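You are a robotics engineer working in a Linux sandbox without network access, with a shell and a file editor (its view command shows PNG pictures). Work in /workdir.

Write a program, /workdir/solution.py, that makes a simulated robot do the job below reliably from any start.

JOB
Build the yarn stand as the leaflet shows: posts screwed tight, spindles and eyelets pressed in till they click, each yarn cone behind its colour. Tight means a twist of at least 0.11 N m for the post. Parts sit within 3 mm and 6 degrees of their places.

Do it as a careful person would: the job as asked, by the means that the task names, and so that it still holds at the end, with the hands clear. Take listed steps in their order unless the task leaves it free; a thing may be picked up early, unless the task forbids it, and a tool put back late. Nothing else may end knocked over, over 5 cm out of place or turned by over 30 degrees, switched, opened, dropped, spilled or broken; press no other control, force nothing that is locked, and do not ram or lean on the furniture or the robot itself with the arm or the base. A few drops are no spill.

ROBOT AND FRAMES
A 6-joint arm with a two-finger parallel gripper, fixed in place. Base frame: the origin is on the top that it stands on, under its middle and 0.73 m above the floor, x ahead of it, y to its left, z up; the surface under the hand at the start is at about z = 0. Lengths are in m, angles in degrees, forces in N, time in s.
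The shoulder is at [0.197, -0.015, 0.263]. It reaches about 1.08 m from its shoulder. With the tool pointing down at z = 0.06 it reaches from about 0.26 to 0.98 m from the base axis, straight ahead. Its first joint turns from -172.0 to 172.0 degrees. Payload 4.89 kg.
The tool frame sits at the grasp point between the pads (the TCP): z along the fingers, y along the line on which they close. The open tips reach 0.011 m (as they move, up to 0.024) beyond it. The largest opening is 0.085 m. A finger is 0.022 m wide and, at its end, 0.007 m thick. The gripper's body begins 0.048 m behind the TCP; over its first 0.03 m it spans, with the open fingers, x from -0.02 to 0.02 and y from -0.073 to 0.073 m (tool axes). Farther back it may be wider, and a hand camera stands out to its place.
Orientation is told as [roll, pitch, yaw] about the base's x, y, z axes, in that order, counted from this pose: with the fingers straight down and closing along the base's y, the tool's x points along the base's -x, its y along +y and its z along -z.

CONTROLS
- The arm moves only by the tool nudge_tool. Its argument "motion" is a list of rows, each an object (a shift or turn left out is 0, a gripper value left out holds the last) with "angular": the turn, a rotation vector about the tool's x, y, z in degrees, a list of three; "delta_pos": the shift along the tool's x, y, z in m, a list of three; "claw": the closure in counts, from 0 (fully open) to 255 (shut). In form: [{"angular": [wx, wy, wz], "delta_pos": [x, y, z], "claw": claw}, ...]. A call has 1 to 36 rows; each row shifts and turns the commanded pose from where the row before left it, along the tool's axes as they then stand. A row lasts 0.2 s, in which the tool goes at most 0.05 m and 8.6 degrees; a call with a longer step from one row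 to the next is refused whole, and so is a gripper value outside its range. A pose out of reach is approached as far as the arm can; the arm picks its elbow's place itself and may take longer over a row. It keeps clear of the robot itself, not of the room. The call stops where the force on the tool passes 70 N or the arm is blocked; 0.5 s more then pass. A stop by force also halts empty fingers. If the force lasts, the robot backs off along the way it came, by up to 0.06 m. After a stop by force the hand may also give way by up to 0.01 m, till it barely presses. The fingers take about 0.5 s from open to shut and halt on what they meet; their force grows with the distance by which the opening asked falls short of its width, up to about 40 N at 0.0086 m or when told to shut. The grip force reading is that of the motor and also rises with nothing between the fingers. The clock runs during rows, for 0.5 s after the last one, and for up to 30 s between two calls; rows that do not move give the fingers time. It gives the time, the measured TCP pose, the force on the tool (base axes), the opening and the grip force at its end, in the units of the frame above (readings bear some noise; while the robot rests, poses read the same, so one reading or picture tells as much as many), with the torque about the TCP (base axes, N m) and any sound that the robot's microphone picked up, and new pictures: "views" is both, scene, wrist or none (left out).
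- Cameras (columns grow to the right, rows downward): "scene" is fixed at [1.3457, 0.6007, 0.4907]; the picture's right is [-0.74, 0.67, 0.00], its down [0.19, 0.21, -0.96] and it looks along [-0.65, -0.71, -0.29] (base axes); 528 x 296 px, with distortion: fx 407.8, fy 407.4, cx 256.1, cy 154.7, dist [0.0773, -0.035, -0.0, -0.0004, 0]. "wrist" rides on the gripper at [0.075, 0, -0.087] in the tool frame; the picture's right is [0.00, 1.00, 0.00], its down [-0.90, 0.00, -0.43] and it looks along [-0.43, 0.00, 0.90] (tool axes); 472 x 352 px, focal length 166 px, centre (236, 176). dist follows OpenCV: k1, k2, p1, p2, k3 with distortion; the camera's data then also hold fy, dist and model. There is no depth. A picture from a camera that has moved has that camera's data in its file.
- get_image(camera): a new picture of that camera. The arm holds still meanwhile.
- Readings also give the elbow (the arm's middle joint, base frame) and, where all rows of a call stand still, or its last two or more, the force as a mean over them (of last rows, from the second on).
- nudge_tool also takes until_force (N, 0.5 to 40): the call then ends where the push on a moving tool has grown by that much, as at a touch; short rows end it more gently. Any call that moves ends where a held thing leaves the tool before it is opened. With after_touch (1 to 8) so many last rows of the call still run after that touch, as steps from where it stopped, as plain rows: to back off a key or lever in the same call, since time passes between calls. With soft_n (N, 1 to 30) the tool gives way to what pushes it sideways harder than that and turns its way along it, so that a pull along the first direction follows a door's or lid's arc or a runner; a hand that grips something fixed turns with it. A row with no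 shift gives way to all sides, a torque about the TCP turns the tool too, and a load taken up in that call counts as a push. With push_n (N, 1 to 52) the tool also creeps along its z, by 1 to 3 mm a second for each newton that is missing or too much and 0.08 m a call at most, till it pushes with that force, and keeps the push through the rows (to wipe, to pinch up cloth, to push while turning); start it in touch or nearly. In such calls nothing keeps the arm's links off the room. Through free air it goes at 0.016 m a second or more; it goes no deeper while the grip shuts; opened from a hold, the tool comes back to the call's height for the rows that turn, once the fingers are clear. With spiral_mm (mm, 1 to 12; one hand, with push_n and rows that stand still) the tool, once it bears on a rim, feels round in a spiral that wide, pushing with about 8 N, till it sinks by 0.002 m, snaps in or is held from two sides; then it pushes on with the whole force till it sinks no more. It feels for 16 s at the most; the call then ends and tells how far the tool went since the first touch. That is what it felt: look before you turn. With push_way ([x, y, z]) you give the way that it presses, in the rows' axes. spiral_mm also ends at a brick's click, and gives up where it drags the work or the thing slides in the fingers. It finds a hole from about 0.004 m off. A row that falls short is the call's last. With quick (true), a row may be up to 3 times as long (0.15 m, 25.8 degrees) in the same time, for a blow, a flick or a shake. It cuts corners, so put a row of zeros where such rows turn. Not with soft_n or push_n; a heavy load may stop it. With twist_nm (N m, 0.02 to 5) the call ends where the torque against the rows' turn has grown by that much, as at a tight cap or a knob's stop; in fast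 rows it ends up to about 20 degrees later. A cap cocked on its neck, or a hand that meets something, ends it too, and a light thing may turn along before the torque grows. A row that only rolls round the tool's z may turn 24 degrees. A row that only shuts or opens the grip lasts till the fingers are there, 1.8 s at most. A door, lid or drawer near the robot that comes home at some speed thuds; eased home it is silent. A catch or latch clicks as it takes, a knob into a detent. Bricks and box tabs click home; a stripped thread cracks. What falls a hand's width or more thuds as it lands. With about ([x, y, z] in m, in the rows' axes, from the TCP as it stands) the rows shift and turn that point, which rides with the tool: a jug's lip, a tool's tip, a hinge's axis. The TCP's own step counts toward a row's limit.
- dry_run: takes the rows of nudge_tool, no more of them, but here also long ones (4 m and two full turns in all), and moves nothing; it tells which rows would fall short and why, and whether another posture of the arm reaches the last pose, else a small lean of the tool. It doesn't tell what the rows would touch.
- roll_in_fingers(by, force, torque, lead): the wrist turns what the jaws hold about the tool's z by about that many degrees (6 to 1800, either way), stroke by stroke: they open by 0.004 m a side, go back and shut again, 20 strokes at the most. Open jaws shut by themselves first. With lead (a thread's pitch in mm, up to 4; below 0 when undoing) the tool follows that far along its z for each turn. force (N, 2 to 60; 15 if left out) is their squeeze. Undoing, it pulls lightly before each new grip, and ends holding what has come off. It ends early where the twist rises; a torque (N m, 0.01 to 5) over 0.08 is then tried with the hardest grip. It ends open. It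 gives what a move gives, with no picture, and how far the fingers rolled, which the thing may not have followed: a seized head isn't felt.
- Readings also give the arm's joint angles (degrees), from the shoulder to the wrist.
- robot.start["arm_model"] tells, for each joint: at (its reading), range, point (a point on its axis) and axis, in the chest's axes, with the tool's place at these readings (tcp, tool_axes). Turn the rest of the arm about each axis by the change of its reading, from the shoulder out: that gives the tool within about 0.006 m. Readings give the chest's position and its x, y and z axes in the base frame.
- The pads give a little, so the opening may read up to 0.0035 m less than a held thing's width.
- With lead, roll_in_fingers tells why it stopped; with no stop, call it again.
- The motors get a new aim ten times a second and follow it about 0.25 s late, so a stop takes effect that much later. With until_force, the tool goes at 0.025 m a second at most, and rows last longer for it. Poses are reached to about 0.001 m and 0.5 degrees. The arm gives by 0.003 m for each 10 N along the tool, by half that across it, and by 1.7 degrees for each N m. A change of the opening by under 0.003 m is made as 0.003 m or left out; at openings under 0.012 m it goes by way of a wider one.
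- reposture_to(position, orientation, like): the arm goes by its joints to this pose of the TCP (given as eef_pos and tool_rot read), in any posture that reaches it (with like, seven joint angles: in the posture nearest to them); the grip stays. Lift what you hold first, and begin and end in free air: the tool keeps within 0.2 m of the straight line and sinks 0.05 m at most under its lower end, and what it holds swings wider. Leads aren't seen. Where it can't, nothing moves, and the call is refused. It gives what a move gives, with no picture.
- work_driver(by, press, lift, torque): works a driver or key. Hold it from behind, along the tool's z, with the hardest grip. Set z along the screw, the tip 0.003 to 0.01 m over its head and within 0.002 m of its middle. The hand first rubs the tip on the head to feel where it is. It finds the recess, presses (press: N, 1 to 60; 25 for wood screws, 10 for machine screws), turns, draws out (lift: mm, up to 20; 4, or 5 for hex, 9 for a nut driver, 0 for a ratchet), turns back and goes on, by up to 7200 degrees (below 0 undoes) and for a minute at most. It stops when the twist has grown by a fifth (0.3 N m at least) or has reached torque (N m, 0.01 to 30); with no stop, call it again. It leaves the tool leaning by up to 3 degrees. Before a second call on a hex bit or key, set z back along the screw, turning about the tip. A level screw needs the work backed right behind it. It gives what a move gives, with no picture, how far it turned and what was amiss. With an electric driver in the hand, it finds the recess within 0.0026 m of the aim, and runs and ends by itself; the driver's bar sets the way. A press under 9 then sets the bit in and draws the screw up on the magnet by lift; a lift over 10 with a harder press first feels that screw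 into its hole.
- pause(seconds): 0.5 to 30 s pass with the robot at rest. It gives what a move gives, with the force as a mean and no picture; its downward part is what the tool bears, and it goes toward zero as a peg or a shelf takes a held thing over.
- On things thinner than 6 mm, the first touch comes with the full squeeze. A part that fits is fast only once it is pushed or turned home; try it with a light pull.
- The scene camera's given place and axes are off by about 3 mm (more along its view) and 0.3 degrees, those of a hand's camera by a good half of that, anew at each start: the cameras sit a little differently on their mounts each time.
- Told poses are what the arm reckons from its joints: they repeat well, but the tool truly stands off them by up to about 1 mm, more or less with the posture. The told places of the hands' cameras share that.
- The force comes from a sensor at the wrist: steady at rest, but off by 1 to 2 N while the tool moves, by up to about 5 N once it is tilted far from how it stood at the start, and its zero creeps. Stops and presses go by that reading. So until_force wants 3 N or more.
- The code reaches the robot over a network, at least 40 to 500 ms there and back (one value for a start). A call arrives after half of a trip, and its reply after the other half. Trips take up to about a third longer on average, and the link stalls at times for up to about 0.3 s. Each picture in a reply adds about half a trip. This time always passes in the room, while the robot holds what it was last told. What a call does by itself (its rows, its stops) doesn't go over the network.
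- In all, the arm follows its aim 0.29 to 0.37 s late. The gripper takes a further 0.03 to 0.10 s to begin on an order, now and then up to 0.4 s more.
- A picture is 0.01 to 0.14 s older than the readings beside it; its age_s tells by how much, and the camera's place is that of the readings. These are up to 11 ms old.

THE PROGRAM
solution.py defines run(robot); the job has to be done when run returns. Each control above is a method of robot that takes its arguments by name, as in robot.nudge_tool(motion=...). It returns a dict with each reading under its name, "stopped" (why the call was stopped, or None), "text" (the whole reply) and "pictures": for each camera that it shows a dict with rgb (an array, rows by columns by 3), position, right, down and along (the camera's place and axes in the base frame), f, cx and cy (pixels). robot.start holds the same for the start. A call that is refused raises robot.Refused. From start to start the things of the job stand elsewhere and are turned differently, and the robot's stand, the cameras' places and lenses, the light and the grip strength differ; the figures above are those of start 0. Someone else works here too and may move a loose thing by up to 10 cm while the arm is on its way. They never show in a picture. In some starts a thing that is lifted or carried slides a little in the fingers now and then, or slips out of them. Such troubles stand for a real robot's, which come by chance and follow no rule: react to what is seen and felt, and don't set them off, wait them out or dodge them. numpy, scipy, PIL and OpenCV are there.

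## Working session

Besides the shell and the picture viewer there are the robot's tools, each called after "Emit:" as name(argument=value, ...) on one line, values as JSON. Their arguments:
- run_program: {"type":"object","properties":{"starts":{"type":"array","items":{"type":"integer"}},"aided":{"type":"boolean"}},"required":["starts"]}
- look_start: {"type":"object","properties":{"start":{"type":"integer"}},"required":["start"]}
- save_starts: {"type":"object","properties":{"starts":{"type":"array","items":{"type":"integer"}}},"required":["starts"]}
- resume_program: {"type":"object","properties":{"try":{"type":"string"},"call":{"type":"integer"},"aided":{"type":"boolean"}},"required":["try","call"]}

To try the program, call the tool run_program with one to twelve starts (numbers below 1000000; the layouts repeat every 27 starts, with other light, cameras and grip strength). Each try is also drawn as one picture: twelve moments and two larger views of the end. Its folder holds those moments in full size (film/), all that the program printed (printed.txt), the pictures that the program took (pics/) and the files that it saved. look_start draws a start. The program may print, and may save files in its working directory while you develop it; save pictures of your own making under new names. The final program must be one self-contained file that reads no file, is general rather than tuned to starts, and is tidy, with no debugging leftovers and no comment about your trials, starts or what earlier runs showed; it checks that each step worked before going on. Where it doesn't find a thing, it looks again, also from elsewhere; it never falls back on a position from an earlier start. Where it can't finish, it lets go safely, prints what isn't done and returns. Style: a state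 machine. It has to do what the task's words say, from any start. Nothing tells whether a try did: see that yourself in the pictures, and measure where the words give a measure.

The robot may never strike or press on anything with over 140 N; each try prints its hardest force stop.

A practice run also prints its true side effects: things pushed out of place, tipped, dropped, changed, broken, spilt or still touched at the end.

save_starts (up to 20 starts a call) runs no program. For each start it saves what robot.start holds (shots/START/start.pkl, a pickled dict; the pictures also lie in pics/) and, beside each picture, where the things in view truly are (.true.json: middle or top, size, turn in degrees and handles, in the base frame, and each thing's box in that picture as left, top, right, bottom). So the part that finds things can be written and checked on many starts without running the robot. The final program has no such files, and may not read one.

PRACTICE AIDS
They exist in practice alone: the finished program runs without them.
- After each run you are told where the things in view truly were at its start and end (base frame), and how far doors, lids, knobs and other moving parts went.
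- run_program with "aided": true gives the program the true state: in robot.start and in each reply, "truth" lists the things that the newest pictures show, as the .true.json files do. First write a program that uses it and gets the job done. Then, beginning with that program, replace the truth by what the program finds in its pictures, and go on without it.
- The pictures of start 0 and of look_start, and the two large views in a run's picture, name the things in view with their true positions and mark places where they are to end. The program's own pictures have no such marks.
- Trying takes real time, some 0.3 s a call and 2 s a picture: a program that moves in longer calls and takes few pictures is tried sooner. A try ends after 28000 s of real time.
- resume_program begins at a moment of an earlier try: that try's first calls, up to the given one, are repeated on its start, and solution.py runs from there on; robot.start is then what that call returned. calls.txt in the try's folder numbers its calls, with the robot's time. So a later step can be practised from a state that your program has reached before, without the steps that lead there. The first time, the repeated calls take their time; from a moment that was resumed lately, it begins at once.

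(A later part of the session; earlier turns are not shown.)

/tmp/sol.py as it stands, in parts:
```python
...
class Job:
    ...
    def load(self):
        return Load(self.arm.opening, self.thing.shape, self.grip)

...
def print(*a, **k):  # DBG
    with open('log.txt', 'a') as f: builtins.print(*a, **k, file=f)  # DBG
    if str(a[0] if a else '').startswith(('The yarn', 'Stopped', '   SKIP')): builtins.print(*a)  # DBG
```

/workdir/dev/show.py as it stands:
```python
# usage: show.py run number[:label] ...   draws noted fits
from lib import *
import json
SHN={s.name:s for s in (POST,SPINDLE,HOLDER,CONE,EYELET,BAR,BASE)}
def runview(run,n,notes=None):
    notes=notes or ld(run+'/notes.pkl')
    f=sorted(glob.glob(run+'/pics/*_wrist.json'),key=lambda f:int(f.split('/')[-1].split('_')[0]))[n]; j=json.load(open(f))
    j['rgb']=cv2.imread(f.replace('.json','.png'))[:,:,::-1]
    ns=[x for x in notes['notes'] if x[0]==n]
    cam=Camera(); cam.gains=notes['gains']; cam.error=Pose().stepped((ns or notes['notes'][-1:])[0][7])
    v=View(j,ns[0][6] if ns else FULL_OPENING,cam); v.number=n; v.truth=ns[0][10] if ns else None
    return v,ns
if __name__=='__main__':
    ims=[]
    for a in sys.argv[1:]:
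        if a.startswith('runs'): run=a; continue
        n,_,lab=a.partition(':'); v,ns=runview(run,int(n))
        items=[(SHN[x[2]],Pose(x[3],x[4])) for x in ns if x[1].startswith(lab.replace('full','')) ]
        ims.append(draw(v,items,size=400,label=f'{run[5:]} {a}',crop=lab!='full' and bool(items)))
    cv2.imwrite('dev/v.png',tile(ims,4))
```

View /workdir/dev/v.png

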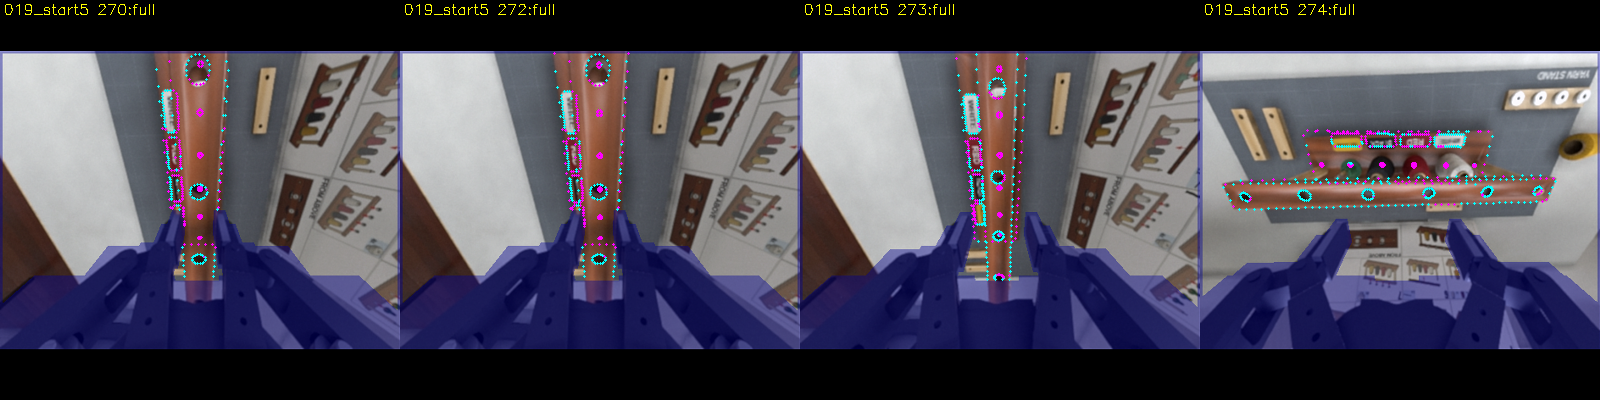

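```bash
cd /workdir && cat dev/src/c_vision.py
```

```text
# ---------------------------------------------------------------- pictures

OPPONENT = np.array([[0.33, 0.34, 0.33], [1.1, -1.1, 0], [0.45, 0.45, -0.9]], np.float32)


class Camera:
    """The hand camera, and how it truly sits against the place that is told for it."""

    def __init__(self):
        self.error = Pose()
        self.gains = None

    def balance(self, rgb):
        """Takes the colour cast out, as judged from the bright, plain parts of the first view."""
        if self.gains is None:
            pixels = rgb.reshape(-1, 3).astype(np.float32)
            top, low = pixels.max(axis=1), pixels.min(axis=1)
            plain = pixels[(low > 90) & (top < 245) & (top < 1.3 * low)]
            grey = np.median(plain / plain.mean(axis=1, keepdims=True), axis=0) if len(plain) else 1
            self.gains = np.float32(1 / grey)
        return rgb.astype(np.float32) * self.gains


class View:
    """One picture of the hand camera."""

    def __init__(self, picture, opening, camera):
        self.camera, self.opening = camera, opening
        axes = np.array([picture['right'], picture['down'], picture['along']], float).T
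        self.told = Pose(picture['position'], Rotation.from_matrix(axes).as_matrix())
        self.tool = self.told @ CAMERA_MOUNT.inverse()
        self.focal, self.centre = picture['f'], np.array([picture['cx'], picture['cy']]) - 0.5
        self.rgb = camera.balance(picture['rgb'])
        self.size = np.array(self.rgb.shape[1::-1])
        self.contrast = cv2.GaussianBlur(self.rgb, (0, 0), 0.6) @ OPPONENT.T
        self.gain = np.ones_like(self.rgb[..., 0])
        self.free = self.free_of_hand()
        self.colours = colour_classes(cv2.GaussianBlur(self.rgb, (0, 0), 0.6))

    @property
    def pose(self):
        return self.told @ self.camera.error

    def project(self, points, pose=None):
        q = (pose or self.pose).local(points)
        return self.focal * q[..., :2] / np.maximum(q[..., 2:], 1e-3) + self.centre

    def free_of_hand(self):
        mask = np.ones(self.rgb.shape[:2], np.uint8)
        eye = CAMERA_MOUNT @ self.camera.error
        for box in BODY_BOXES[:1] + finger_boxes(self.opening):
            corners = np.round(self.project(lattice(*box), eye)).astype(np.int32)
            cv2.fillConvexPoly(mask, cv2.convexHull(corners), 0)
        mask[[0, 1, -2, -1], :] = mask[:, [0, 1, -2, -1]] = 0
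        return cv2.erode(mask, np.ones((3, 3), np.uint8)).astype(np.float32)

    @staticmethod
    def sample(image, pixels):
        """Values of an image at pixels of any array shape; zero outside."""
        flat = np.clip(pixels.reshape(-1, 2), -9, 9999).astype(np.float32)
        rows = np.pad(flat, ((0, 1024 - len(flat) % 1024), (0, 0))).reshape(-1, 1024, 2)
        values = cv2.remap(image, rows, None, cv2.INTER_LINEAR)
        depth = image.shape[2:]
        return values.reshape((-1,) + depth)[:len(flat)].reshape(pixels.shape[:-1] + depth)

    def sees(self, points):
        return self.sample(self.free, self.project(points)) > 0.5

    def leave_out(self, solids):
        """Takes the pixels that these parts cover out of account; not the bar, as parts may lie on it."""
        for shape, pose in solids:
            points = pose(shape.skin)
            corners = np.round(self.project(points[self.pose.local(points)[:, 2] > 0.02])).astype(np.int32)
            if len(corners) and shape is not BAR:
                cv2.fillConvexPoly(self.free, cv2.convexHull(corners), 0)

    def compare(self, earlier, moves):
        """Keeps only what is new since an earlier picture from the same place.

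        moves lead back from where things are now to where they were then.
        """
        rays = np.array([(x, y, 1) for x in (-0.6, 0.6) for y in (-0.4, 0.4)]) @ self.pose.R.T
        corners = self.pose.p + rays * (RACK_TOP - self.pose.p[2]) / rays[:, 2:]
        now, then = (np.dstack([np.log(cv2.GaussianBlur(v.rgb, (0, 0), 0.8) + 25), v.steepness])
                     for v in (self, earlier))
        cross = cv2.getStructuringElement(cv2.MORPH_CROSS, (3, 3))
        change, rise = np.inf, np.inf
        for move in moves:
            warp = cv2.getPerspectiveTransform(np.float32(earlier.project(move(corners))),
                                               np.float32(self.project(corners)))
            before = cv2.warpPerspective(then, warp, tuple(self.size), borderMode=cv2.BORDER_REPLICATE)
            before[..., :3] += np.median((now - before)[self.free > 0, :3], axis=0)
            low, high = cv2.erode(before, cross), cv2.dilate(before, cross)
            change = np.minimum(change, np.abs(now - np.clip(now, low, high))[..., :3].max(axis=-1))
            rise = np.minimum(rise, np.maximum(now[..., 3] - 1.1 * high[..., 3], 0))
        self.colours['new'] = ramp(cv2.dilate(change, cross), 0.025, 0.07)
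        self.gradients *= (3 * rise / (now[..., 3] + 1e-4))[..., None] ** 2

    def stress_faint_edges(self):
        """Makes more of edges where the picture is plain, so that a white part shows on a white table."""
        grain = cv2.medianBlur(np.uint8(np.clip(2000 * self.steepness, 1, 255)), 81) / np.float32(2000)
        self.gain = np.clip(0.035 / grain, 1, 3)
        self.gradients *= self.gain[..., None] ** 2

    @cached_property
    def gradients(self):
        """The products xx, xy and yy of the relative contrast gradient at each pixel."""
        level = cv2.GaussianBlur(self.contrast[..., 0], (0, 0), 2)[..., None] + 40
        gy, gx = (2 * g / level for g in np.gradient(self.contrast, axis=(0, 1)))
        products = np.stack([(gx * gx).sum(-1), (gx * gy).sum(-1), (gy * gy).sum(-1)], axis=-1)
        return cv2.GaussianBlur(products, (0, 0), 0.6)

    @property
    def steepness(self):
        return np.sqrt(self.gradients[..., 0] + self.gradients[..., 2])

    def slopes(self, points, tangents):
        """How fast the picture changes across and along a tangent at each point, and whether it is seen."""
        pixels = self.project(points)
        tx, ty = np.moveaxis(unit(self.project(points + 1e-3 * tangents) - pixels), -1, 0)
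        xx, xy, yy = np.moveaxis(self.sample(self.gradients, pixels), -1, 0)
        along = np.maximum(xx * tx * tx + 2 * xy * tx * ty + yy * ty * ty, 0)
        return np.sqrt(np.maximum(xx + yy - along, 0)), np.sqrt(along), self.sample(self.free, pixels)

    def edge_strength(self, points, tangents):
        """How clearly an edge runs through each point along its tangent, and whether it is seen."""
        across, along, seen = self.slopes(points, tangents)
        return seen * ramp(across - along, 0.01, 0.16), seen


def colour_classes(rgb):
    """For each pixel, how much it looks like the kit's materials, from 0 to 1."""
    r, g, b = np.moveaxis(np.log(rgb + 6), -1, 0)
    warm, deep = r - g, g - b
    return {
        'new': np.ones_like(warm),
        'green': ramp(warm, -0.12, -0.30) * ramp(deep, -0.02, 0.06),
        'wood': ramp(warm, 0.16, 0.28) * ramp(warm, 1.05, 0.85) * ramp(deep - warm, 0.2, 0.0)
        * ramp(deep, -0.04, 0.06),
        'tan': ramp(warm, 0.01, 0.06) * ramp(deep - warm, -0.03, 0.03) * ramp(deep, 0.05, 0.12)
        * ramp(deep, 0.85, 0.62),
        'white': ramp(np.hypot(warm, deep), 0.26, 0.14) * ramp(rgb.mean(axis=-1), 70, 120),
        'metal': ramp(np.hypot(warm, deep), 0.20, 0.08) * ramp(rgb.mean(axis=-1), 50, 90),
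        'red': ramp(warm, 0.7, 0.95) * ramp(deep, 0.2, 0.05),
        'yellow': ramp(deep, 0.55, 0.8) * ramp(warm, 0.6, 0.4),
        'black': ramp(rgb.mean(axis=-1), 80, 55) * ramp(np.hypot(warm, deep), 0.5, 0.3),
    }


def yarn_colour(views, points):
    """The name of the colour that the views show at these points."""
    pixels = np.concatenate([v.sample(v.rgb, v.project(points))[v.sees(points)] for v in views])
    if not len(pixels):
        return ''
    r, g, b = np.median(pixels, axis=0) + 6
    if max(r / g, g / b) > 1.5:
        return 'red' if r / g > g / b else 'yellow'
    return 'white' if g > 92 else 'black'


def rim_shades(view, bar):
    """How light the far wall of each hole of the bar is, against the wood beyond it, where it shows aslant."""
    shades = []
    for hole in bar(np.outer(CONE_PLACES, X)):
        ray = hole - view.pose.p
        side = unit(np.cross(bar.axis, ray))
        points = (hole + np.outer([0.004, 0.0085], np.cross(side, bar.axis))[:, None]
                  + np.outer([-0.0015, 0, 0.0015], side))
        if 32 < angle(-ray, bar.axis) < 58 and np.linalg.norm(ray) < 0.24 and view.sees(points).all():
            wall, wood = view.sample(view.rgb[..., 0], view.project(points)).mean(axis=1) + 10
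            shades.append(wall / wood)
    return tuple(shades)


def colour_of(views, shape, pose):
    """The colour of a yarn cone; other parts have none that matters."""
    return yarn_colour(views, pose(circle(0.077 * Z, 0.0145, 12)[0])) if shape is CONE else ''


# ---------------------------------------------------------------- fitting shapes to edges

class EdgeMatch:
    """The edges that a view shows near those of a shape at a pose."""

    def __init__(self, view, shape, pose, others, reach):
        self.view = view
        eye = view.pose.p
        self.points, tangents = shape.edges(pose.local(eye))
        world = pose(self.points)
        shows = view.sees(world)
        in_picture = shows.sum()
        for other, other_pose in others:
            shows[shows] = ~other.blocks(other_pose.local(world[shows]), other_pose.local(eye))
        self.hidden = in_picture - shows.sum()
        self.points, world = self.points[shows], world[shows]
        pixels = view.project(world)
        along = unit(view.project(world + 1e-4 * tangents[shows] @ pose.R.T) - pixels)
        self.normals = along[:, ::-1] * [1, -1]

        offsets = np.arange(-reach - 1, reach + 1.01, 0.5)
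        across = pixels[:, None] + offsets[:, None] * self.normals[:, None]
        profile = sum(view.sample(view.contrast, across + s * along[:, None]) for s in (-1, 0, 1)) / 3
        level = (profile[..., 0].mean(axis=1) + 40) / np.maximum(view.sample(view.gain, pixels), 1)
        slope = np.linalg.norm(profile[:, 2:] - profile[:, :-2], axis=-1) / level[:, None]
        offsets = offsets[1:-1]
        left, middle, right = slope[:, :-2], slope[:, 1:-1], slope[:, 2:]
        peaks = np.where((middle >= left) & (middle > right), np.sqrt(middle), 0)
        best = np.argmax(peaks * np.exp(-0.5 * (offsets[1:-1] / (0.8 * reach)) ** 2), axis=1)
        pick = np.arange(len(best)), best
        bend = np.minimum(left[pick] - 2 * middle[pick] + right[pick], -1e-6)
        self.offsets = offsets[best + 1] + np.clip(0.25 * (left[pick] - right[pick]) / bend, -0.3, 0.3)
        self.weights = ramp(peaks[pick] ** 2, 0.015, 0.07)
        self.targets = pixels + self.offsets[:, None] * self.normals

    def misses(self, pose, camera_error=None):
        """Distances in pixels between the shape's edges at that pose and the matched ones."""
        eye = self.view.told @ (camera_error or self.view.camera.error)
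        return np.sum((self.view.project(pose(self.points), eye) - self.targets) * self.normals, axis=1)


def robust_step(misses, weights, start, spread, scale):
    """Minimises the robust sum of misses(x) with a Gaussian prior of that spread about zero."""
    x = np.array(start, float)
    free = np.flatnonzero(spread > 0)
    probe = 1e-5 * np.eye(len(x))[free]
    error = misses(x)
    slopes = np.stack([(misses(x + d) - error) / 1e-5 for d in probe], axis=1) * spread[free]
    change = np.zeros(len(free))
    for _ in range(5):
        w = weights * np.maximum(1 - ((error + slopes @ change) / scale) ** 2, 0) ** 2
        change = np.linalg.solve(slopes.T @ (w[:, None] * slopes) + np.eye(len(free)),
                                 -slopes.T @ (w * error) - x[free] / spread[free])
    x[free] += change * spread[free]
    return x


def agreement(matches, doubt=0.0):
    """The share of the model's edges that lie on an edge in the pictures; hidden ones count by doubt."""
    hits = np.concatenate([m.weights * ramp(np.abs(m.offsets), 1.2, 0.4) for m in matches])
    return float(hits.sum() / (len(hits) + 8 + doubt * sum(m.hidden for m in matches)))


def proof(views, shape, pose, others):
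    """How surely the views show a shape at a pose."""
    return agreement([EdgeMatch(v, shape, pose, others, 1.5) for v in views], 0.4)


def fit(views, shape, prior, spread, others=(), reaches=(4, 3, 2, 1.5, 1.5), pivot=0.0, start=None):
    """Moves a shape onto the edges in the views. Gives its pose and the agreement, 0 to 1.

    spread tells how far it may be from the prior: along its x, y, z, and about them in degrees,
    turning about the point at the height pivot. others are shapes and poses that may hide it.
    """
    spread = np.r_[spread[:3], np.radians(spread[3:])]
    hinge, back = prior @ Pose(pivot * Z), Pose(-pivot * Z)
    x = np.zeros(6) if start is None else np.r_[start[:3], np.radians(start[3:])]
    for reach in reaches:
        matches = [EdgeMatch(v, shape, hinge.stepped(x) @ back, others, reach) for v in views]
        x = robust_step(lambda y: np.concatenate([m.misses(hinge.stepped(y) @ back) for m in matches]),
                        np.concatenate([m.weights for m in matches]), x, spread, 0.9 * reach)
    pose = hinge.stepped(x) @ back
    return pose, agreement([EdgeMatch(v, shape, pose, others, 1.5) for v in views])


def calibrate(camera, views, base):
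    """Finds the camera's mounting error together with the base's pose, from views all round it."""
    spread = np.r_[[0.003] * 3, np.radians([0.3] * 3), 0.01, 0.01, 0.0005, np.radians([0.1, 0.1, 3])]
    x = np.r_[Pose().step_to(camera.error), np.zeros(6)]
    for reach in (5, 4, 3, 2, 1.5, 1.5, 1.2):
        matches = [EdgeMatch(v, BASE, base.stepped(x[6:]), (), reach) for v in views]
        x = robust_step(
            lambda y: np.concatenate([m.misses(base.stepped(y[6:]), Pose().stepped(y[:6]))
                                      for m in matches]),
            np.concatenate([m.weights for m in matches]), x, spread, 0.9 * reach)
        camera.error = Pose().stepped(x[:6])
    base = base.stepped(x[6:])
    return base, agreement([EdgeMatch(v, BASE, base, (), 1.5) for v in views])
```

```bash
cd /workdir && cat dev/src/d_search.py | sed -n 95,190p; python - <<'E'
import glob,re,collections,numpy as np
D=collections.defaultdict(list)
for f in sorted(glob.glob('runs/01[5-9]_start*/log.txt')):
    part=st=None
    for l in open(f):
        m=re.match(r' *([\d.]+) ([A-Z_]+) (.*)',l)
        if m:
            st=m[2]
            if m[2]=='FIND': part=[w for w in ('post','spindle','holder','cone','bar','eyelet') if w in m[3]][0]
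        m=re.match(r' *#(\d+) base base q ([\d.]+) \[(.*?)\]',l)
        if m:
            d=np.array(m[3].split(),float); D[part,'check' if st=='CHECK' else 'hold'].append((float(m[2]),np.hypot(*d[:2]),abs(d[5]),f[5:-8],m[1]))
for k,v in D.items():
    a=np.array([x[:3] for x in v]); print(k,len(v),'q',np.percentile(a[:,0],[0,2,10,50]).round(2),'d',np.percentile(a[:,1],[50,90,98,100]).round(1),'yaw',np.percentile(a[:,2],[50,90,98,100]).round(2))
    print('     ',[(x[3],x[4],x[0],round(float(x[1]),1)) for x in v if x[0]<.6 and x[1]>1.5][:8])
E
```

```text
    """How well the colours at and round these places suit a standing part of this shape."""
    return np.prod([ramp(colour_share(views, colour, feet[:, None] + points), zero, one)
                    for colour, points, zero, one in CUES[shape]], axis=0)


def find_standing(views, shape, centre, half, others):
    """Poses at which parts of this shape stand, each with its agreement, the likeliest first."""
    cell = 0.002 if shape.radius < 0.015 else 0.003
    grid = level_grid(centre, half, cell) + FOOT_HEIGHT[shape] * Z
    feet = grid.reshape(-1, 3)
    hint, score = colour_hint(views, shape, feet), np.zeros(len(feet))
    likely = best_of(hint)
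    score[likely] = np.sqrt(hint[likely]) * outline_score(views, shape, feet[likely])
    peaks = summits(score.reshape(grid.shape[:2]), 0.12, int(max(0.006, 0.6 * shape.radius) / cell), 20)
    poses = [fit_resting(views, shape, Pose(grid[i]), others)[0] for i in peaks]
    return distinct(shape, [(pose, proof(views, shape, pose, others)) for pose in poses])


def distinct(shape, found):
    """The poses, each with its agreement, that are not crowded out by a likelier one."""
    kept = []
    for pose, quality in sorted(found, key=lambda f: -f[1]):
        if all(shape.distance(other.local(pose(shape.middle))) > 0.7 * shape.radius for other, _ in kept):
            kept.append((pose, quality))
    return kept


def fit_resting(views, shape, pose, others=()):
    """Fits a loose part. The bar and the holders may lie aslant on the edge of the mat."""
    if shape not in ASLANT:
        return fit(views, shape, pose, (0.003, 0.003, 0.0003, 0, 0, 0), others, (4, 3, 2, 1.5))
    spread, pivot, starts = ASLANT[shape]
    best = fit(views, shape, pose, spread, others, pivot=pivot)
    for start in starts:
        if 0.25 < best[1] < 0.75:
            best = max(best, fit(views, shape, pose, spread, others, pivot=pivot, start=start),
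                       key=lambda f: f[1])
    if angle(best[0].axis, Z) < 10:
        level = Pose(best[0].p, swing(best[0].axis, Z) @ best[0].R)
        level = fit(views, shape, level, spread[:3] + (0, 0, spread[5]), others, (2, 1.5, 1.5))
        if level[1] > best[1] - 0.04:
            return level
    return best


def fit_in_hand(view, shape, grip, pinch):
    """Fits a held part as it was held, as having slid down, and as having swung in the fingers.

    Gives its pose in the tool's frame, the agreement, and whether it has moved.
    """
    prior, yaw = view.tool @ grip, 0.4 * (shape is BAR)
    fits = [(0, fit([view], shape, prior, (0.0004, 0.0003, 0.0004, 0.15, 0.4, yaw), (), (3, 2, 1.5, 1.5), pinch))]
    for doubt, spread, pitches, depths in ((0.05, 0.4, (0,), (0, -0.004, -0.008, 0.004)),
                                           (0.10, 12, (0, 5, -5, 12, -12, 24, -24), (-0.001,))):
        fits += [(doubt, fit([view], shape, prior, (0.0004, 0.0003, 0.005, 0.15, spread, yaw), (),
                             (5, 3, 2, 1.5, 1.5), pinch, (0, 0, z, 0, pitch, 0)))
                 for z in depths for pitch in pitches if fits[0][1][1] + doubt < 0.85]
    doubt, (pose, quality) = max(fits, key=lambda f: f[1][1] - f[0])
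    print('   in hand', ' '.join('%.2f' % max([f[1][1] for f in fits if f[0] == d], default=0) for d in (0, 0.05, 0.1)), doubt)  # DBG
    return view.tool.inverse() @ pose, quality, doubt > 0


def fit_on_seat(views, shape, seat, entry, others):
    """Fits a part on the axis of its seat, at any height up to where it enters."""
    spread = (0.0008, 0.0008, 0.003, 1, 1, 0.3)
    best = fit(views, shape, seat, spread, others)
    for height in np.arange(0.004, entry, 0.005) if best[1] < 0.6 else ():
        higher = fit(views, shape, seat.shifted(height * Z), spread, others)
        if higher[1] > best[1] + 0.1:
            best = higher
    return best


# For each such shape: the spread of its fit, the pivot, and other steps to start from.
ASLANT = {
    BAR: ((0.01, 0.004, 0.004, 8, 2, 2), -0.007,
          [(0, 0, 0, 18, 0, 0), (0, 0, 0, -18, 0, 0), (0.012, 0, 0, 0, 0, 0), (-0.012, 0, 0, 0, 0, 0)]),
    HOLDER: ((0.004, 0.004, 0.004, 8, 8, 0), 0.012,
             [(0, 0, 0, *turn(Z, heading) @ (17 * X)) for heading in range(0, 360, 60)]),
}
FOOT_HEIGHT = {POST: 0.0114, SPINDLE: 0.010, HOLDER: 0.004, CONE: 0.0084, EYELET: 0.0102}

# For each shape: a colour, points from its foot, and the shares of it that count as no and as yes.
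CUES = {
    POST: [('tan', np.outer([0.03, 0.08, 0.13], Z), 0.4, 0.8)],
    SPINDLE: [('tan', circle(0.01 * Z, 0.010, 4)[0], 0.2, 0.5),
              ('tan', np.outer([0.03, 0.06, 0.09], Z), 0.9, 0.5)],
    HOLDER: [('green', np.outer([0.005, 0.02], Z), 0.3, 0.7)],
    CONE: [('tan', circle(0.085 * Z, 0.009, 4)[0], 0.02, 0.25)],
    EYELET: [('tan', circle(0.01 * Z, 0.015, 4)[0], 0.05, 0.3),
             ('white', circle(0.019 * Z, 0.007, 4)[0], 0.3, 0.7)],
}
('post', 'hold') 205 q [0.   0.6  0.7  0.84] d [0.4 0.6 0.9 2.2] yaw [0.04 0.11 0.22 0.44]
      [('017_start19', '39', 0.43, 2.2)]
('post', 'check') 107 q [0.71 0.73 0.76 0.86] d [0.7 1.6 2.4 2.7] yaw [0.09 0.3  0.54 0.7 ]
      []
('spindle', 'hold') 345 q [0.55 0.66 0.73 0.84] d [0.4 1.1 1.7 2.4] yaw [0.03 0.09 0.24 0.4 ]
      [('017_start6', '86', 0.55, 2.0)]
('spindle', 'check') 186 q [0.61 0.69 0.75 0.85] d [0.4 1.  1.5 2. ] yaw [0.03 0.1  0.21 0.42]
      []
('holder', 'hold') 256 q [0.66 0.69 0.76 0.86] d [0.3 1.3 1.8 2.3] yaw [0.02 0.1  0.15 0.23]
      []
('holder', 'check') 134 q [0.64 0.68 0.74 0.82] d [0.3 1.2 1.6 1.7] yaw [0.03 0.09 0.16 0.28]
      []
('cone', 'hold') 196 q [0.69 0.71 0.75 0.85] d [0.5 1.4 1.8 2.2] yaw [0.03 0.11 0.21 0.47]
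      []
('cone', 'check') 102 q [0.67 0.71 0.78 0.86] d [0.3 1.1 1.7 2.1] yaw [0.02 0.09 0.24 0.34]
      []
('bar', 'hold') 80 q [0.52 0.53 0.62 0.78] d [0.5 1.2 2.2 4.9] yaw [0.07 0.22 0.42 1.55]
      [('015_start5', '95', 0.53, 2.7), ('015_start5', '96', 0.58, 1.8), ('019_start5', '269', 0.52, 4.9)]
('bar', 'check') 71 q [0.39 0.47 0.54 0.82] d [0.5 1.  2.  5.6] yaw [0.1  0.28 1.07 1.97]
      [('018_start22', '290', 0.54, 2.1), ('018_start22', '291', 0.54, 1.8), ('019_start22', '23', 0.54, 1.9)]
('eyelet', 'hold') 578 q [0.47 0.49 0.57 0.8 ] d [0.3 1.1 1.7 4.3] yaw [0.03 0.09 0.2  1.85]
      [('017_start12', '92', 0.54, 2.1)]
('eyelet', 'check') 134 q [0.44 0.6  0.74 0.85] d [0.4 1.  1.7 2.3] yaw [0.03 0.1  0.26 0.69]
      []
```

```bash
cd /workdir && awk '/FIND white/{c++} c>=1' runs/019_start13/log.txt | awk '/FIND red/{exit} {print}' | grep -vE "base base|route|RETRY| examine |line up" | cut -c1-150 | tail -32; python - <<'E'
import pickle,sys
N=pickle.load(open('runs/019_start13/notes.pkl','rb'))['notes']
last=None
for n in N:
    c=[(t['centre'],t['tilt']) for t in n[-1] or [] if t['name']=='yarn cone' and abs(t['centre'][0]-.648)<.01 and t['centre'][2]>.07]
    if c and c!=last: print(n[0],n[1],n[2],c); last=c
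E
```

```text
   #108 refit yarn cone q 0.80 [-0.61  0.42 -0.07  0.    0.    0.  ] err [ 1.39  0.22 -0.17]
1076.8 TAKE 
   #109 refit yarn cone q 0.75 [-0.33  0.04 -0.15  0.    0.    0.  ] err [ 1.08  0.09 -0.32]
   grasp miss [ 0.22 -0.89  0.27]
   gripped 0.0416 of 0.0405 23.1 [-0.37  0.6   2.61] [-0.02 -0.04 -0.02]
1086.7 CARRY 
   placing value 0.0205
   ! 1090.0 thud None
   FLUNG after 9 of 21 at [ 840.14 -379.16  214.53]
   TROUBLE the yarn cone slipped out of the fingers
1092.8 FIND white yarn cone at +105 mm from the middle of the base
   found yarn cone 0.83(0.782 -0.292) 0.79(0.846 -0.383) 0.77(0.783 -0.392) 0.77(0.868 -0.292) 0.30(0.606 -0.488) 0.29(0.814 -0.198)
   grasp value 0.0222 tilt 0 op 0.060 roll -55 span 0.766
   grasp value 0.0222 tilt 0 op 0.060 roll -55 span 0.766
   #116 refit yarn cone q 0.82 [-0.83  0.52 -0.09  0.    0.    0.  ] err [ 1.69  0.87 -0.25]
1124.4 TAKE 
   #117 refit yarn cone q 0.76 [-0.09  0.14 -0.01  0.    0.    0.  ] err [ 1.56  0.97 -0.26]
   grasp miss [-0.16 -0.57  0.7 ]
   gripped 0.0420 of 0.0405 23.1 [ 0.12 -0.08  0.65] [ 0.06  0.02 -0.01]
1134.3 CARRY 
   placing value 0.0204
   in hand 0.75 0.75 0.74 0
   #118 hand yarn cone q 0.75 [ 0.44 -0.    0.03  0.13 -0.18  0.  ] err [1.86 0.42 0.08]
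1140.6 INSERT 
   in hand 0.75 0.75 0.00 0
   #119 hand yarn cone q 0.75 [ 0.46 -0.03  0.05  0.12 -0.19 -0.  ] err [2.42 0.37 0.49]
   probe [0. 0.] height 53.4 miss [0.17 0.78] [0.3 0.1 0.6]
1152.2 LOWER 
   lowered height 0.1 [ 0.  -0.3  1.2] [ 0.07 -0.04 -0.01]
1157.5 CHECK 
   #120 check yarn cone q 0.83 [-0.52 -0.36 -0.32  0.15 -0.28 -0.  ] err [ 1.6   0.3  -0.33]
1160.9 NEXT_STEP 
118 hand yarn cone [([0.646, -0.331, 0.189], 1)]
119 hand yarn cone [([0.645, -0.332, 0.166], 0)]
120 base base [([0.645, -0.332, 0.081], 0)]
147 hand yarn cone [([0.646, -0.31, 0.122], 37)]
170 examine yarn cone [([0.646, -0.311, 0.122], 37)]
193 hand guide bar [([0.647, -0.311, 0.122], 37)]
223 hand eyelet [([0.648, -0.311, 0.122], 37)]
231 hand eyelet [([0.648, -0.311, 0.121], 37)]
235 base base [([0.648, -0.312, 0.121], 37)]
244 refit eyelet [([0.649, -0.312, 0.121], 36)]
254 base base [([0.65, -0.312, 0.121], 36)]
```

```bash
cd /workdir && awk '/FIND red/{c++} c>=1' runs/019_start13/log.txt | awk '/#147/{exit} {print}' | grep -vE "base base|RETRY| examine |line up|in hand" | cut -c1-150 | head -60; python - <<'E'
import pickle,sys
N=pickle.load(open('runs/019_start13/notes.pkl','rb'))['notes']
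last=None
for n in N:
  if 120<=n[0]<=147:
    c=[(t['centre'],t['tilt']) for t in n[-1] or [] if t['name']=='yarn cone' and abs(t['centre'][0]-.648)<.09]
    if c and c!=last: print(n[0],n[1],n[2],c); last=c
E
```

```text
1160.9 FIND red yarn cone at +35 mm from the middle of the base
   grasp value 0.0213 tilt 0 op 0.060 roll -12 span 0.671
   route 2+2 rows of 16, room 0.030 ends 0.012
   grasp value 0.0213 tilt 0 op 0.060 roll -12 span 0.671
   route 2+2 rows of 16, room 0.030 ends 0.012
   route 2+2 rows of 16, room 0.030 ends 0.012
   #121 refit yarn cone q 0.87 [-0.33 -0.21 -0.23  0.    0.    0.  ] err [ 1.13 -0.21  0.07]
1167.9 TAKE 
   #122 refit yarn cone q 0.82 [-0.02 -0.07 -0.17  0.    0.    0.  ] err [ 1.08 -0.27 -0.1 ]
   grasp miss [ 0.02 -0.73  0.64]
   gripped 0.0420 of 0.0405 23.9 [0.03 0.55 1.57] [ 0.1  -0.04 -0.01]
1177.9 CARRY 
   placing value 0.0236
   route 6+1 rows of 18, room 0.036 ends 0.012
   ! 1181.4 thud None
   FLUNG after 10 of 19 at [ 723.73 -304.3   234.65]
   TROUBLE the yarn cone slipped out of the fingers
1184.2 FIND red yarn cone at +35 mm from the middle of the base
   route 1+1 rows of 7, room 0.040 ends 0.012
   route 1+1 rows of 12, room 0.040 ends 0.012
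   route 1+1 rows of 6, room 0.040 ends 0.012
   route 1+1 rows of 6, room 0.040 ends 0.012
   route 1+1 rows of 7, room 0.040 ends 0.012
   route 1+1 rows of 5, room 0.040 ends 0.012
   found yarn cone 0.82(0.781 -0.293) 0.75(0.868 -0.292) 0.75(0.783 -0.392) 0.30(0.606 -0.490) 0.30(0.778 -0.198) 0.25(0.665 -0.397)
   grasp value 0.0221 tilt 0 op 0.060 roll -12 span 0.670
   route 1+2 rows of 14, room 0.032 ends 0.012
   grasp value 0.0221 tilt 0 op 0.060 roll -12 span 0.670
   route 1+2 rows of 14, room 0.032 ends 0.012
   route 1+2 rows of 14, room 0.032 ends 0.012
   #129 refit yarn cone q 0.86 [-0.24 -0.14 -0.25  0.    0.    0.  ] err [1.07 0.1  0.2 ]
1215.9 TAKE 
   #130 refit yarn cone q 0.81 [-0.14 -0.05 -0.17  0.    0.    0.  ] err [0.93 0.1  0.03]
   grasp miss [0.17 0.4  1.01]
   gripped 0.0420 of 0.0405 22.6 [-0.48 -0.1   2.62] [ 0.1   0.   -0.02]
1226.1 CARRY 
   placing value 0.0236
   route 6+1 rows of 18, room 0.035 ends 0.012
   route 6+1 rows of 18, room 0.035 ends 0.012
   #131 hand yarn cone q 0.75 [ 0.72 -0.08 -0.04 -0.05 -0.49  0.  ] err [ 1.89 -0.21  0.52]
1232.1 INSERT 
   #132 hand yarn cone q 0.83 [ 0.78 -0.14 -0.05 -0.07 -0.51  0.  ] err [ 2.35 -0.59 -0.12]
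   probe [0. 0.] height 53.4 miss [0.55 0.1 ] [-0.1  0.3  0.7]
1243.6 LOWER 
   lowered height 0.4 [-0.4 -0.6  1.3] [ 0.11 -0.1   0.  ]
1248.8 CHECK 
   #133 check yarn cone q 0.93 [ 0.07  0.26 -0.49 -0.14 -0.29  0.  ] err [ 2.72 -0.42 -0.64]
1252.2 NEXT_STEP 
1252.2 FIND black yarn cone at -35 mm from the middle of the base
   grasp value 0.0231 tilt 0 op 0.060 roll -48 span 0.714
   route 1+2 rows of 11, room 0.027 ends 0.012
   grasp value 0.0231 tilt 0 op 0.060 roll -48 span 0.714
   route 1+2 rows of 11, room 0.027 ends 0.012
   route 1+2 rows of 11, room 0.027 ends 0.012
   #134 refit yarn cone q 0.89 [-0.52 -0.12 -0.14  0.    0.    0.  ] err [ 1.03 -0.2  -0.12]
1258.2 TAKE 
   #135 refit yarn cone q 0.83 [ 0.2  -0.17 -0.19  0.    0.    0.  ] err [ 1.26 -0.33 -0.31]
   grasp miss [-0.76  0.53  0.05]
   gripped 0.0420 of 0.0405 23.1 [-0.34  0.27  1.35] [ 0.06  0.02 -0.02]
1268.2 CARRY 
120 base base [([0.645, -0.332, 0.081], 0)]
131 hand yarn cone [([0.645, -0.332, 0.081], 0), ([0.575, -0.332, 0.189], 0)]
132 hand yarn cone [([0.645, -0.332, 0.081], 0), ([0.574, -0.331, 0.166], 1)]
133 base base [([0.645, -0.332, 0.081], 0), ([0.573, -0.331, 0.081], 0)]
147 hand yarn cone [([0.646, -0.31, 0.122], 37), ([0.573, -0.331, 0.081], 0), ([0.62, -0.069, 0.042], 97)]
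```

```bash
cd /workdir && awk '/^1268.2 CARRY/{c++} c>=1' runs/019_start13/log.txt | awk '/#147/{exit} {print}' | grep -vE "base base|RETRY| examine |line up|in hand" | cut -c1-150 | head -40;  python dev/show.py runs/019_start13 136:full 138:full 139:full 147:full
```

```text
1268.2 CARRY 
   placing value 0.0228
   route 6+1 rows of 18, room 0.031 ends 0.012
   ! 1271.7 thud None
   FLUNG after 10 of 19 at [ 702.58 -374.34  215.45]
   TROUBLE the yarn cone slipped out of the fingers
1274.5 FIND black yarn cone at -35 mm from the middle of the base
   route 1+1 rows of 8, room 0.040 ends 0.012
   route 1+1 rows of 12, room 0.040 ends 0.012
   route 1+1 rows of 6, room 0.040 ends 0.012
   route 1+1 rows of 6, room 0.040 ends 0.012
   route 1+1 rows of 7, room 0.040 ends 0.012
   route 1+1 rows of 5, room 0.040 ends 0.012
   found yarn cone 0.79(0.868 -0.292) 0.30(0.605 -0.488) 0.30(0.778 -0.197) 0.27(0.440 -0.321)X 0.25(0.382 -0.195) 0.25(0.513 -0.293)
   leads 0.72(0.820 -0.437) 0.29(0.706 -0.401) 0.28(0.532 -0.341) 0.28(0.481 -0.323) 0.27(0.784 -0.464) 0.20(0.268 -0.230)
   route 1+3 rows of 15, room 0.033 ends 0.012
   route 3+3 rows of 26, room 0.040 ends 0.012
   route 3+3 rows of 15, room 0.040 ends 0.012
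   examined 0.80 0.81 0.81 lean 96 [ 823.74 -444.18   29.86]
   grasp value -0.0020 tilt 6 op 0.066 roll 12 span 0.759
   route 3+3 rows of 27, room 0.040 ends 0.012
   grasp value -0.0020 tilt 6 op 0.066 roll 12 span 0.759
   route 3+3 rows of 27, room 0.040 ends 0.012
   route 3+3 rows of 27, room 0.040 ends 0.012
   #145 refit yarn cone q 0.77 [ 0.43  0.04  0.   -0.03 -0.29  0.  ] err [ 1.78 -0.12 -0.36]
1351.2 TAKE 
   #146 refit yarn cone q 0.71 [-0.73 -0.22  0.04 -0.07  0.8  -0.  ] err [ 1.68 -0.27 -0.22]
   grasp miss [ 0.02  0.55 -1.23]
   gripped 0.0452 of 0.0464 19.5 [0.19 0.09 0.98] [ 0.03 -0.03 -0.02]
1362.1 SET_DOWN 
   set down worth -0.0064
   route 6+7 rows of 21, room 0.036 ends 0.012
   route 6+7 rows of 21, room 0.036 ends 0.012
```

View /workdir/dev/v.png

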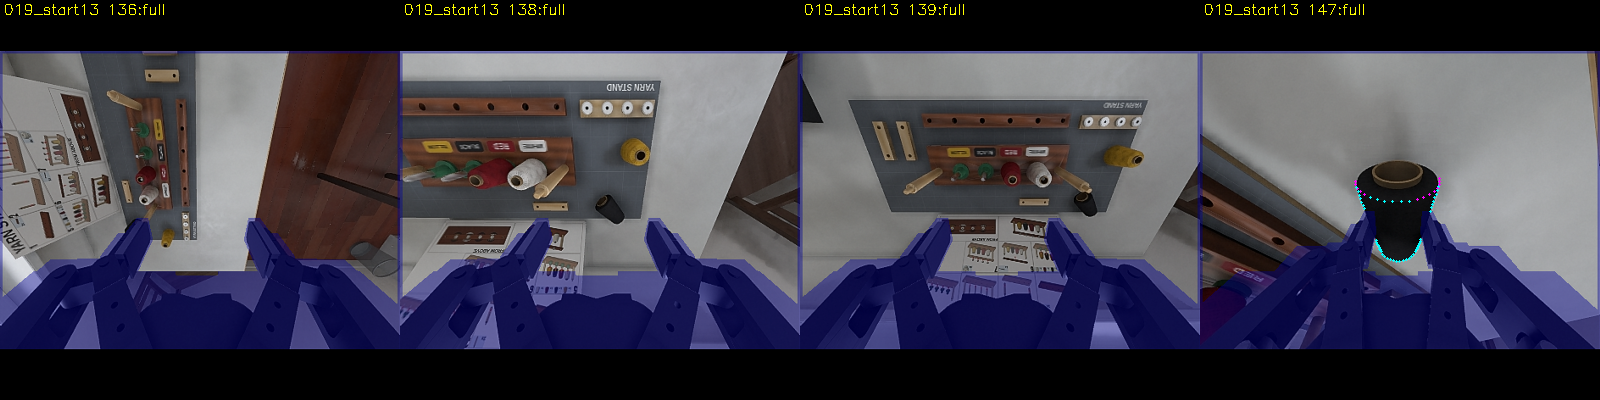

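```bash
cd /workdir && python dev/show.py runs/019_start13 141:full 142:full 143:full 144:full 145:full 146:full 148:full 149:full; awk '/^1362.1 SET/{c++} c>=1' runs/019_start13/log.txt | head -12 | cut -c1-150
```

```text
1362.1 SET_DOWN 
   set down worth -0.0064
   route 6+7 rows of 21, room 0.036 ends 0.012
   route 6+7 rows of 21, room 0.036 ends 0.012
   in hand 0.70 0.73 0.74 0
   #147 hand yarn cone q 0.70 [ 0.63 -0.09 -0.57 -0.03 -0.55 -0.  ] err [ 1.5  -0.21  0.54]
   route 3+3 rows of 16, room 0.040 ends 0.012
   route 3+3 rows of 26, room 0.040 ends 0.012
   route 3+3 rows of 15, room 0.040 ends 0.012
   examined 0.85 0.85 0.85 lean 95 [621.94 -69.3   21.54]
   #148 examine yarn cone q 0.85 [0. 0. 0. 0. 0. 0.] err [ 1.94 -0.3  -0.46]
   #149 examine yarn cone q 0.85 [0. 0. 0. 0. 0. 0.] err [ 1.94 -0.3  -0.46]
```

View /workdir/dev/v.png

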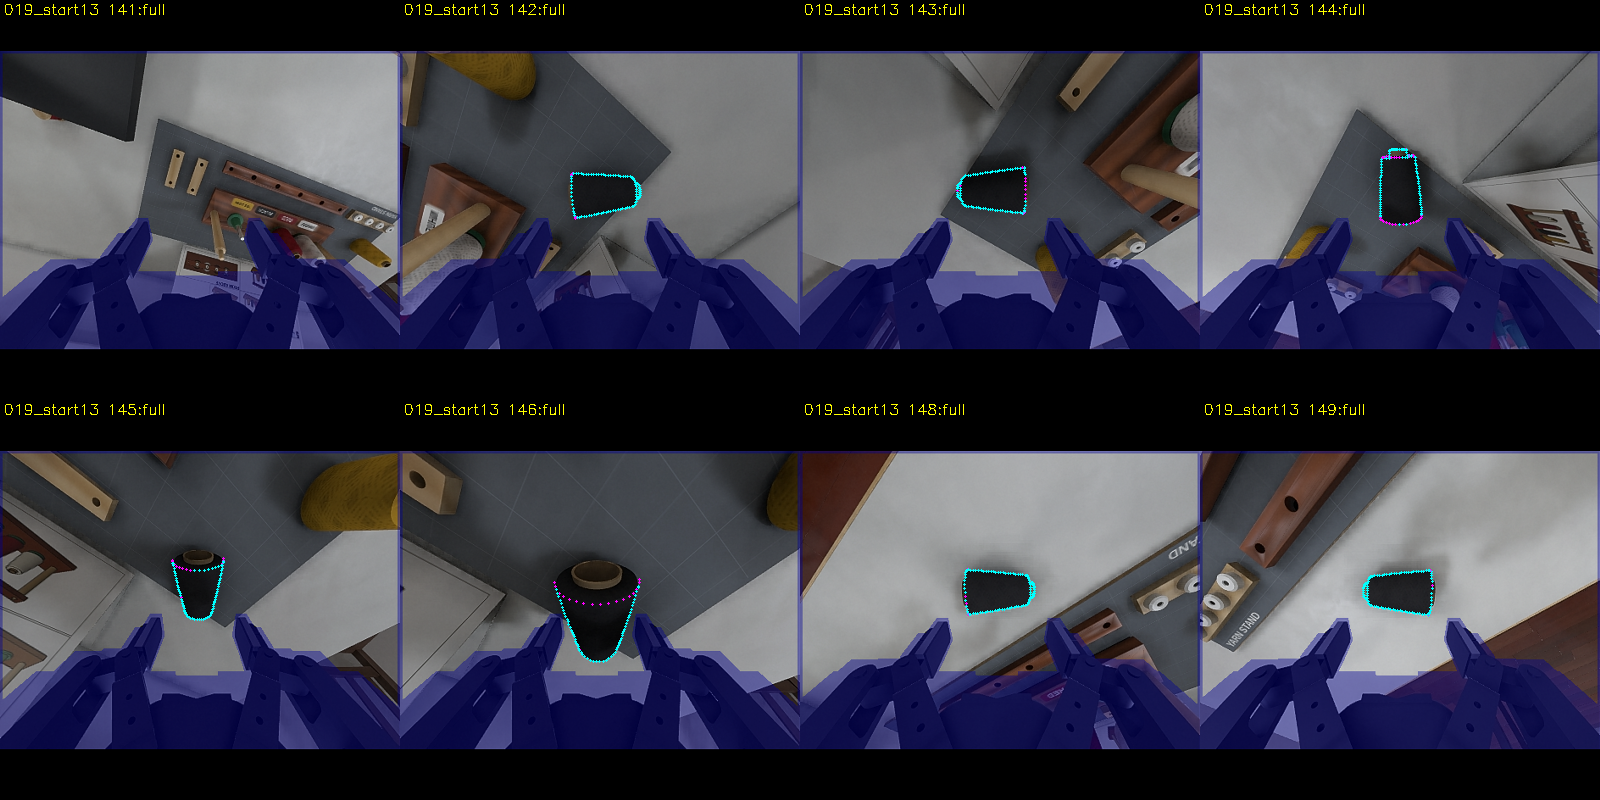

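```bash
cd /workdir && F='line up|probe|press [0-9]|base base|hand |route|RETRY|NEXT_STEP|placing value|grasp miss|lowered| examine '; awk '/FIND eyelet at \+35/{c++} c>=1' runs/019_start24/log.txt | grep -vE "line up|probe|base base|RETRY|grasp miss| examine " | cut -c1-150 | sed -n '8,14p;22,62p'
```

```text
   gripped 0.0220 of 0.0220 38.4 [-0.8   0.17 -0.03] [-0.01 -0.12 -0.01]
1706.4 CARRY 
   placing value 0.0075
   route 6+1 rows of 13, room 0.040 ends 0.012
   ! 1709.6 thud None
   FLUNG after 10 of 14 at [ 768.12 -283.26  226.52]
   TROUBLE the eyelet slipped out of the fingers
   found eyelet 0.62(0.985 -0.210) 0.54(0.859 -0.205) 0.45(0.879 -0.217) 0.40(0.941 -0.215) 0.39(0.898 -0.205) 0.34(0.965 -0.205)
   leads 0.62(0.823 -0.212) 0.42(0.595 -0.430) 0.41(0.347 -0.354) 0.40(0.615 -0.430) 0.39(0.779 -0.442) 0.37(0.813 -0.444)
   route 1+4 rows of 15, room 0.040 ends 0.012
   route 4+4 rows of 22, room 0.032 ends 0.012
   route 4+4 rows of 16, room 0.029 ends 0.012
   examined 0.75 0.76 0.75 lean 180 [ 819.47 -211.15   17.26]
   grasp value -0.0085 tilt 22 op 0.042 roll -31 span 0.771
   route 5+5 rows of 9, room 0.037 ends 0.012
   grasp value -0.0085 tilt 22 op 0.042 roll -31 span 0.771
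   route 5+5 rows of 9, room 0.037 ends 0.012
   route 5+5 rows of 9, room 0.037 ends 0.012
   #223 refit eyelet q 0.81 [-0.1   0.   -0.04 -0.02  0.52  0.  ] err [-165.53   -1.14   -2.7 ]
1781.0 TAKE 
   #224 refit eyelet q 0.68 [-0.01 -0.03 -0.13 -0.04 -0.27  0.  ] err [-165.47   -1.14   -2.57]
   gripped 0.0211 of 0.0218 39.1 [-1.93 -0.18 -0.16] [ 0.05 -0.17 -0.01]
1789.2 SET_DOWN 
   set down worth -0.1803
   TROUBLE there is no room to stand the eyelet up
   in hand 0.63 0.64 0.66 0
   #225 hand eyelet q 0.63 [-0.21  0.12 -0.1   0.    0.03  0.  ] err [-165.14   -0.79   19.49]
1799.9 FIND eyelet at +35 mm from the middle of the base
   grasp value -0.0082 tilt 22 op 0.042 roll -31 span 0.770
   grasp value -0.0082 tilt 22 op 0.042 roll -31 span 0.770
   #226 refit eyelet q 0.83 [ 0.39  0.25  0.37  0.54  0.22 -0.  ] err [-165.42   -1.05   -2.73]
1806.3 TAKE 
   #227 refit eyelet q 0.67 [ 0.03  0.02 -0.06 -0.25  0.07 -0.  ] err [-165.47   -1.     -2.67]
   gripped 0.0204 of 0.0218 39.3 [-1.85 -0.59  0.14] [ 0.1  -0.17  0.  ]
1814.8 SET_DOWN 
   set down worth -0.1809
   TROUBLE there is no room to stand the eyelet up
   in hand 0.66 0.67 0.68 0
   #228 hand eyelet q 0.66 [-0.18  0.11 -0.09  0.    0.01 -0.  ] err [-165.07   -1.24   19.19]
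1825.3 FIND eyelet at +35 mm from the middle of the base
   grasp value -0.0085 tilt 22 op 0.042 roll -31 span 0.770
   grasp value -0.0085 tilt 22 op 0.042 roll -31 span 0.770
   #229 refit eyelet q 0.81 [ 0.27  0.42 -0.06 -1.11 -0.31  0.  ] err [-165.41   -1.21   -2.62]
1832.2 TAKE 
   #230 refit eyelet q 0.71 [ 0.16 -0.03 -0.11  0.23 -0.54 -0.  ] err [-165.46   -1.29   -2.51]
   gripped 0.0204 of 0.0218 38.5 [-1.23  0.31  0.01] [-0.01 -0.07  0.02]
1840.3 SET_DOWN 
   set down worth -0.1783
```

```bash
cd /workdir && awk '/FIND eyelet at -105/{c++} c>=1' runs/019_start16/log.txt | grep -vE "line up|probe|base base|RETRY|grasp miss| examine |route" | cut -c1-150 | sed -n '1,30p'; grep -n "did not close\|SHOVE\|met some" runs/019_start16/log.txt | head -12;  python - <<'E'
import pickle,sys
N=pickle.load(open('runs/019_start16/notes.pkl','rb'))['notes']
last=None
for n in N:
    c=[(t['centre'],t['tilt']) for t in n[-1] or [] if t['name']=='eyelet' and t['centre'][2]<.1 and t['centre'][0]<.8]
    if c and c!=last: print(n[0],n[1],n[2],c); last=c
E
```

```text
2814.6 FIND eyelet at -105 mm from the middle of the base
   found eyelet 0.49(0.858 -0.157) 0.39(0.981 -0.167) 0.39(0.941 -0.167) 0.37(0.901 -0.167) 0.35(0.939 -0.137) 0.35(0.981 -0.137)
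   leads 0.49(0.989 -0.350) 0.44(0.853 -0.168) 0.41(0.917 -0.312) 0.41(0.719 -0.256) 0.37(1.009 -0.366) 0.37(1.009 -0.352)
   examined 0.18 0.20 0.13 lean 82 [ 998.36 -377.64   13.63]
   examined 0.24 0.24 0.19 lean 97 [ 839.53 -156.36   22.19]
   examined 0.22 0.22 0.13 lean 85 [ 927.55 -303.51   19.34]
   examined 0.41 0.66 0.66 lean 91 [ 707.36 -252.26   40.43]
   found eyelet 0.52(0.986 -0.157) 0.39(0.954 -0.132) 0.35(0.983 -0.134) 0.34(0.945 -0.168) 0.27(0.916 -0.136) 0.26(0.990 -0.188)
   leads 0.68(0.931 -0.118) 0.68(0.973 -0.120) 0.63(0.741 -0.226) 0.62(0.915 -0.116) 0.58(0.313 -0.424) 0.56(0.755 -0.236)
   examined 0.42 0.38 0.38 lean 89 [ 926.1  -123.38   14.9 ]
   examined 0.39 0.37 0.31 lean 90 [ 949.28 -120.33   14.96]
   examined 0.37 0.31 0.32 lean 95 [ 732.31 -231.39   38.05]
   examined 0.41 0.34 0.41 lean 92 [ 934.49 -129.02   14.91]
   grasp value 0.0174 tilt 7 op 0.042 roll -157 span 0.804
   #381 refit eyelet q 0.27 [ 0.94 -1.6  -0.01  0.    0.    0.  ] err [ 382.59  124.17 -165.32]
   found eyelet 0.40(0.983 -0.138) 0.38(0.925 -0.138) 0.37(0.946 -0.139) 0.26(1.001 -0.136) 0.13(1.001 -0.188)
   found eyelet 0.39(0.932 -0.137) 0.38(0.974 -0.138) 0.32(0.911 -0.136) 0.32(0.985 -0.167) 0.27(0.946 -0.168) 0.19(0.966 -0.168)
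   found eyelet 0.52(0.983 -0.171) 0.52(0.933 -0.136) 0.51(0.907 -0.136) 0.50(0.987 -0.137) 0.48(0.956 -0.136) 0.41(0.396 -0.166)
   leads 0.61(0.063 -0.224) 0.60(0.987 -0.168) 0.60(0.039 -0.224) 0.58(0.913 -0.144) 0.58(0.945 -0.146) 0.58(0.261 -0.404)
   examined 0.10 0.15 lean 101 [  40.11 -239.48   15.14]
   examined 0.28 0.29 0.31 lean 66 [ 989.97 -169.88   26.35]
   examined 0.24 0.16 0.22 lean 84 [  46.29 -219.02   11.94]
   examined  lean 63 [ 913.47 -143.74   17.15]
   grasp value 0.0162 tilt 7 op 0.042 roll 161 span 0.801
   dry run would fall short: row 1, 2, 3, 4, 5, 6, 7, 8, 9, 10, 11, 12, 13, 14, 15, 16, 17, 18, 19, 20, 22, 24, 25, 26, 27 (row 1: the arm would meet 
   grasp value 0.0188 tilt 7 op 0.042 roll -9 span 0.800
   dry run would fall short: row 1 (row 1: the arm would meet the robot's body; short by 0.043 m and 5.0 degrees; another posture of the arm reaches t
   grasp value 0.0174 tilt 7 op 0.042 roll -40 span 0.804
   dry run would fall short: row 1 (row 1: the arm would meet the robot's body; short by 0.043 m and 6.0 degrees; another posture of the arm reaches t
   grasp value 0.0173 tilt 7 op 0.042 roll 22 span 0.804
588:   TROUBLE the fingers did not close on the yarn cone
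616:   TROUBLE the fingers did not close on the yarn cone
651:   TROUBLE the fingers did not close on the yarn cone
679:   TROUBLE the fingers did not close on the yarn cone
714:   TROUBLE the fingers did not close on the yarn cone
734:1567.6 SHOVE 
935:   TROUBLE the fingers met something on their way down
942:   TROUBLE the fingers met something on their way down
969:   TROUBLE the fingers met something on their way down
```

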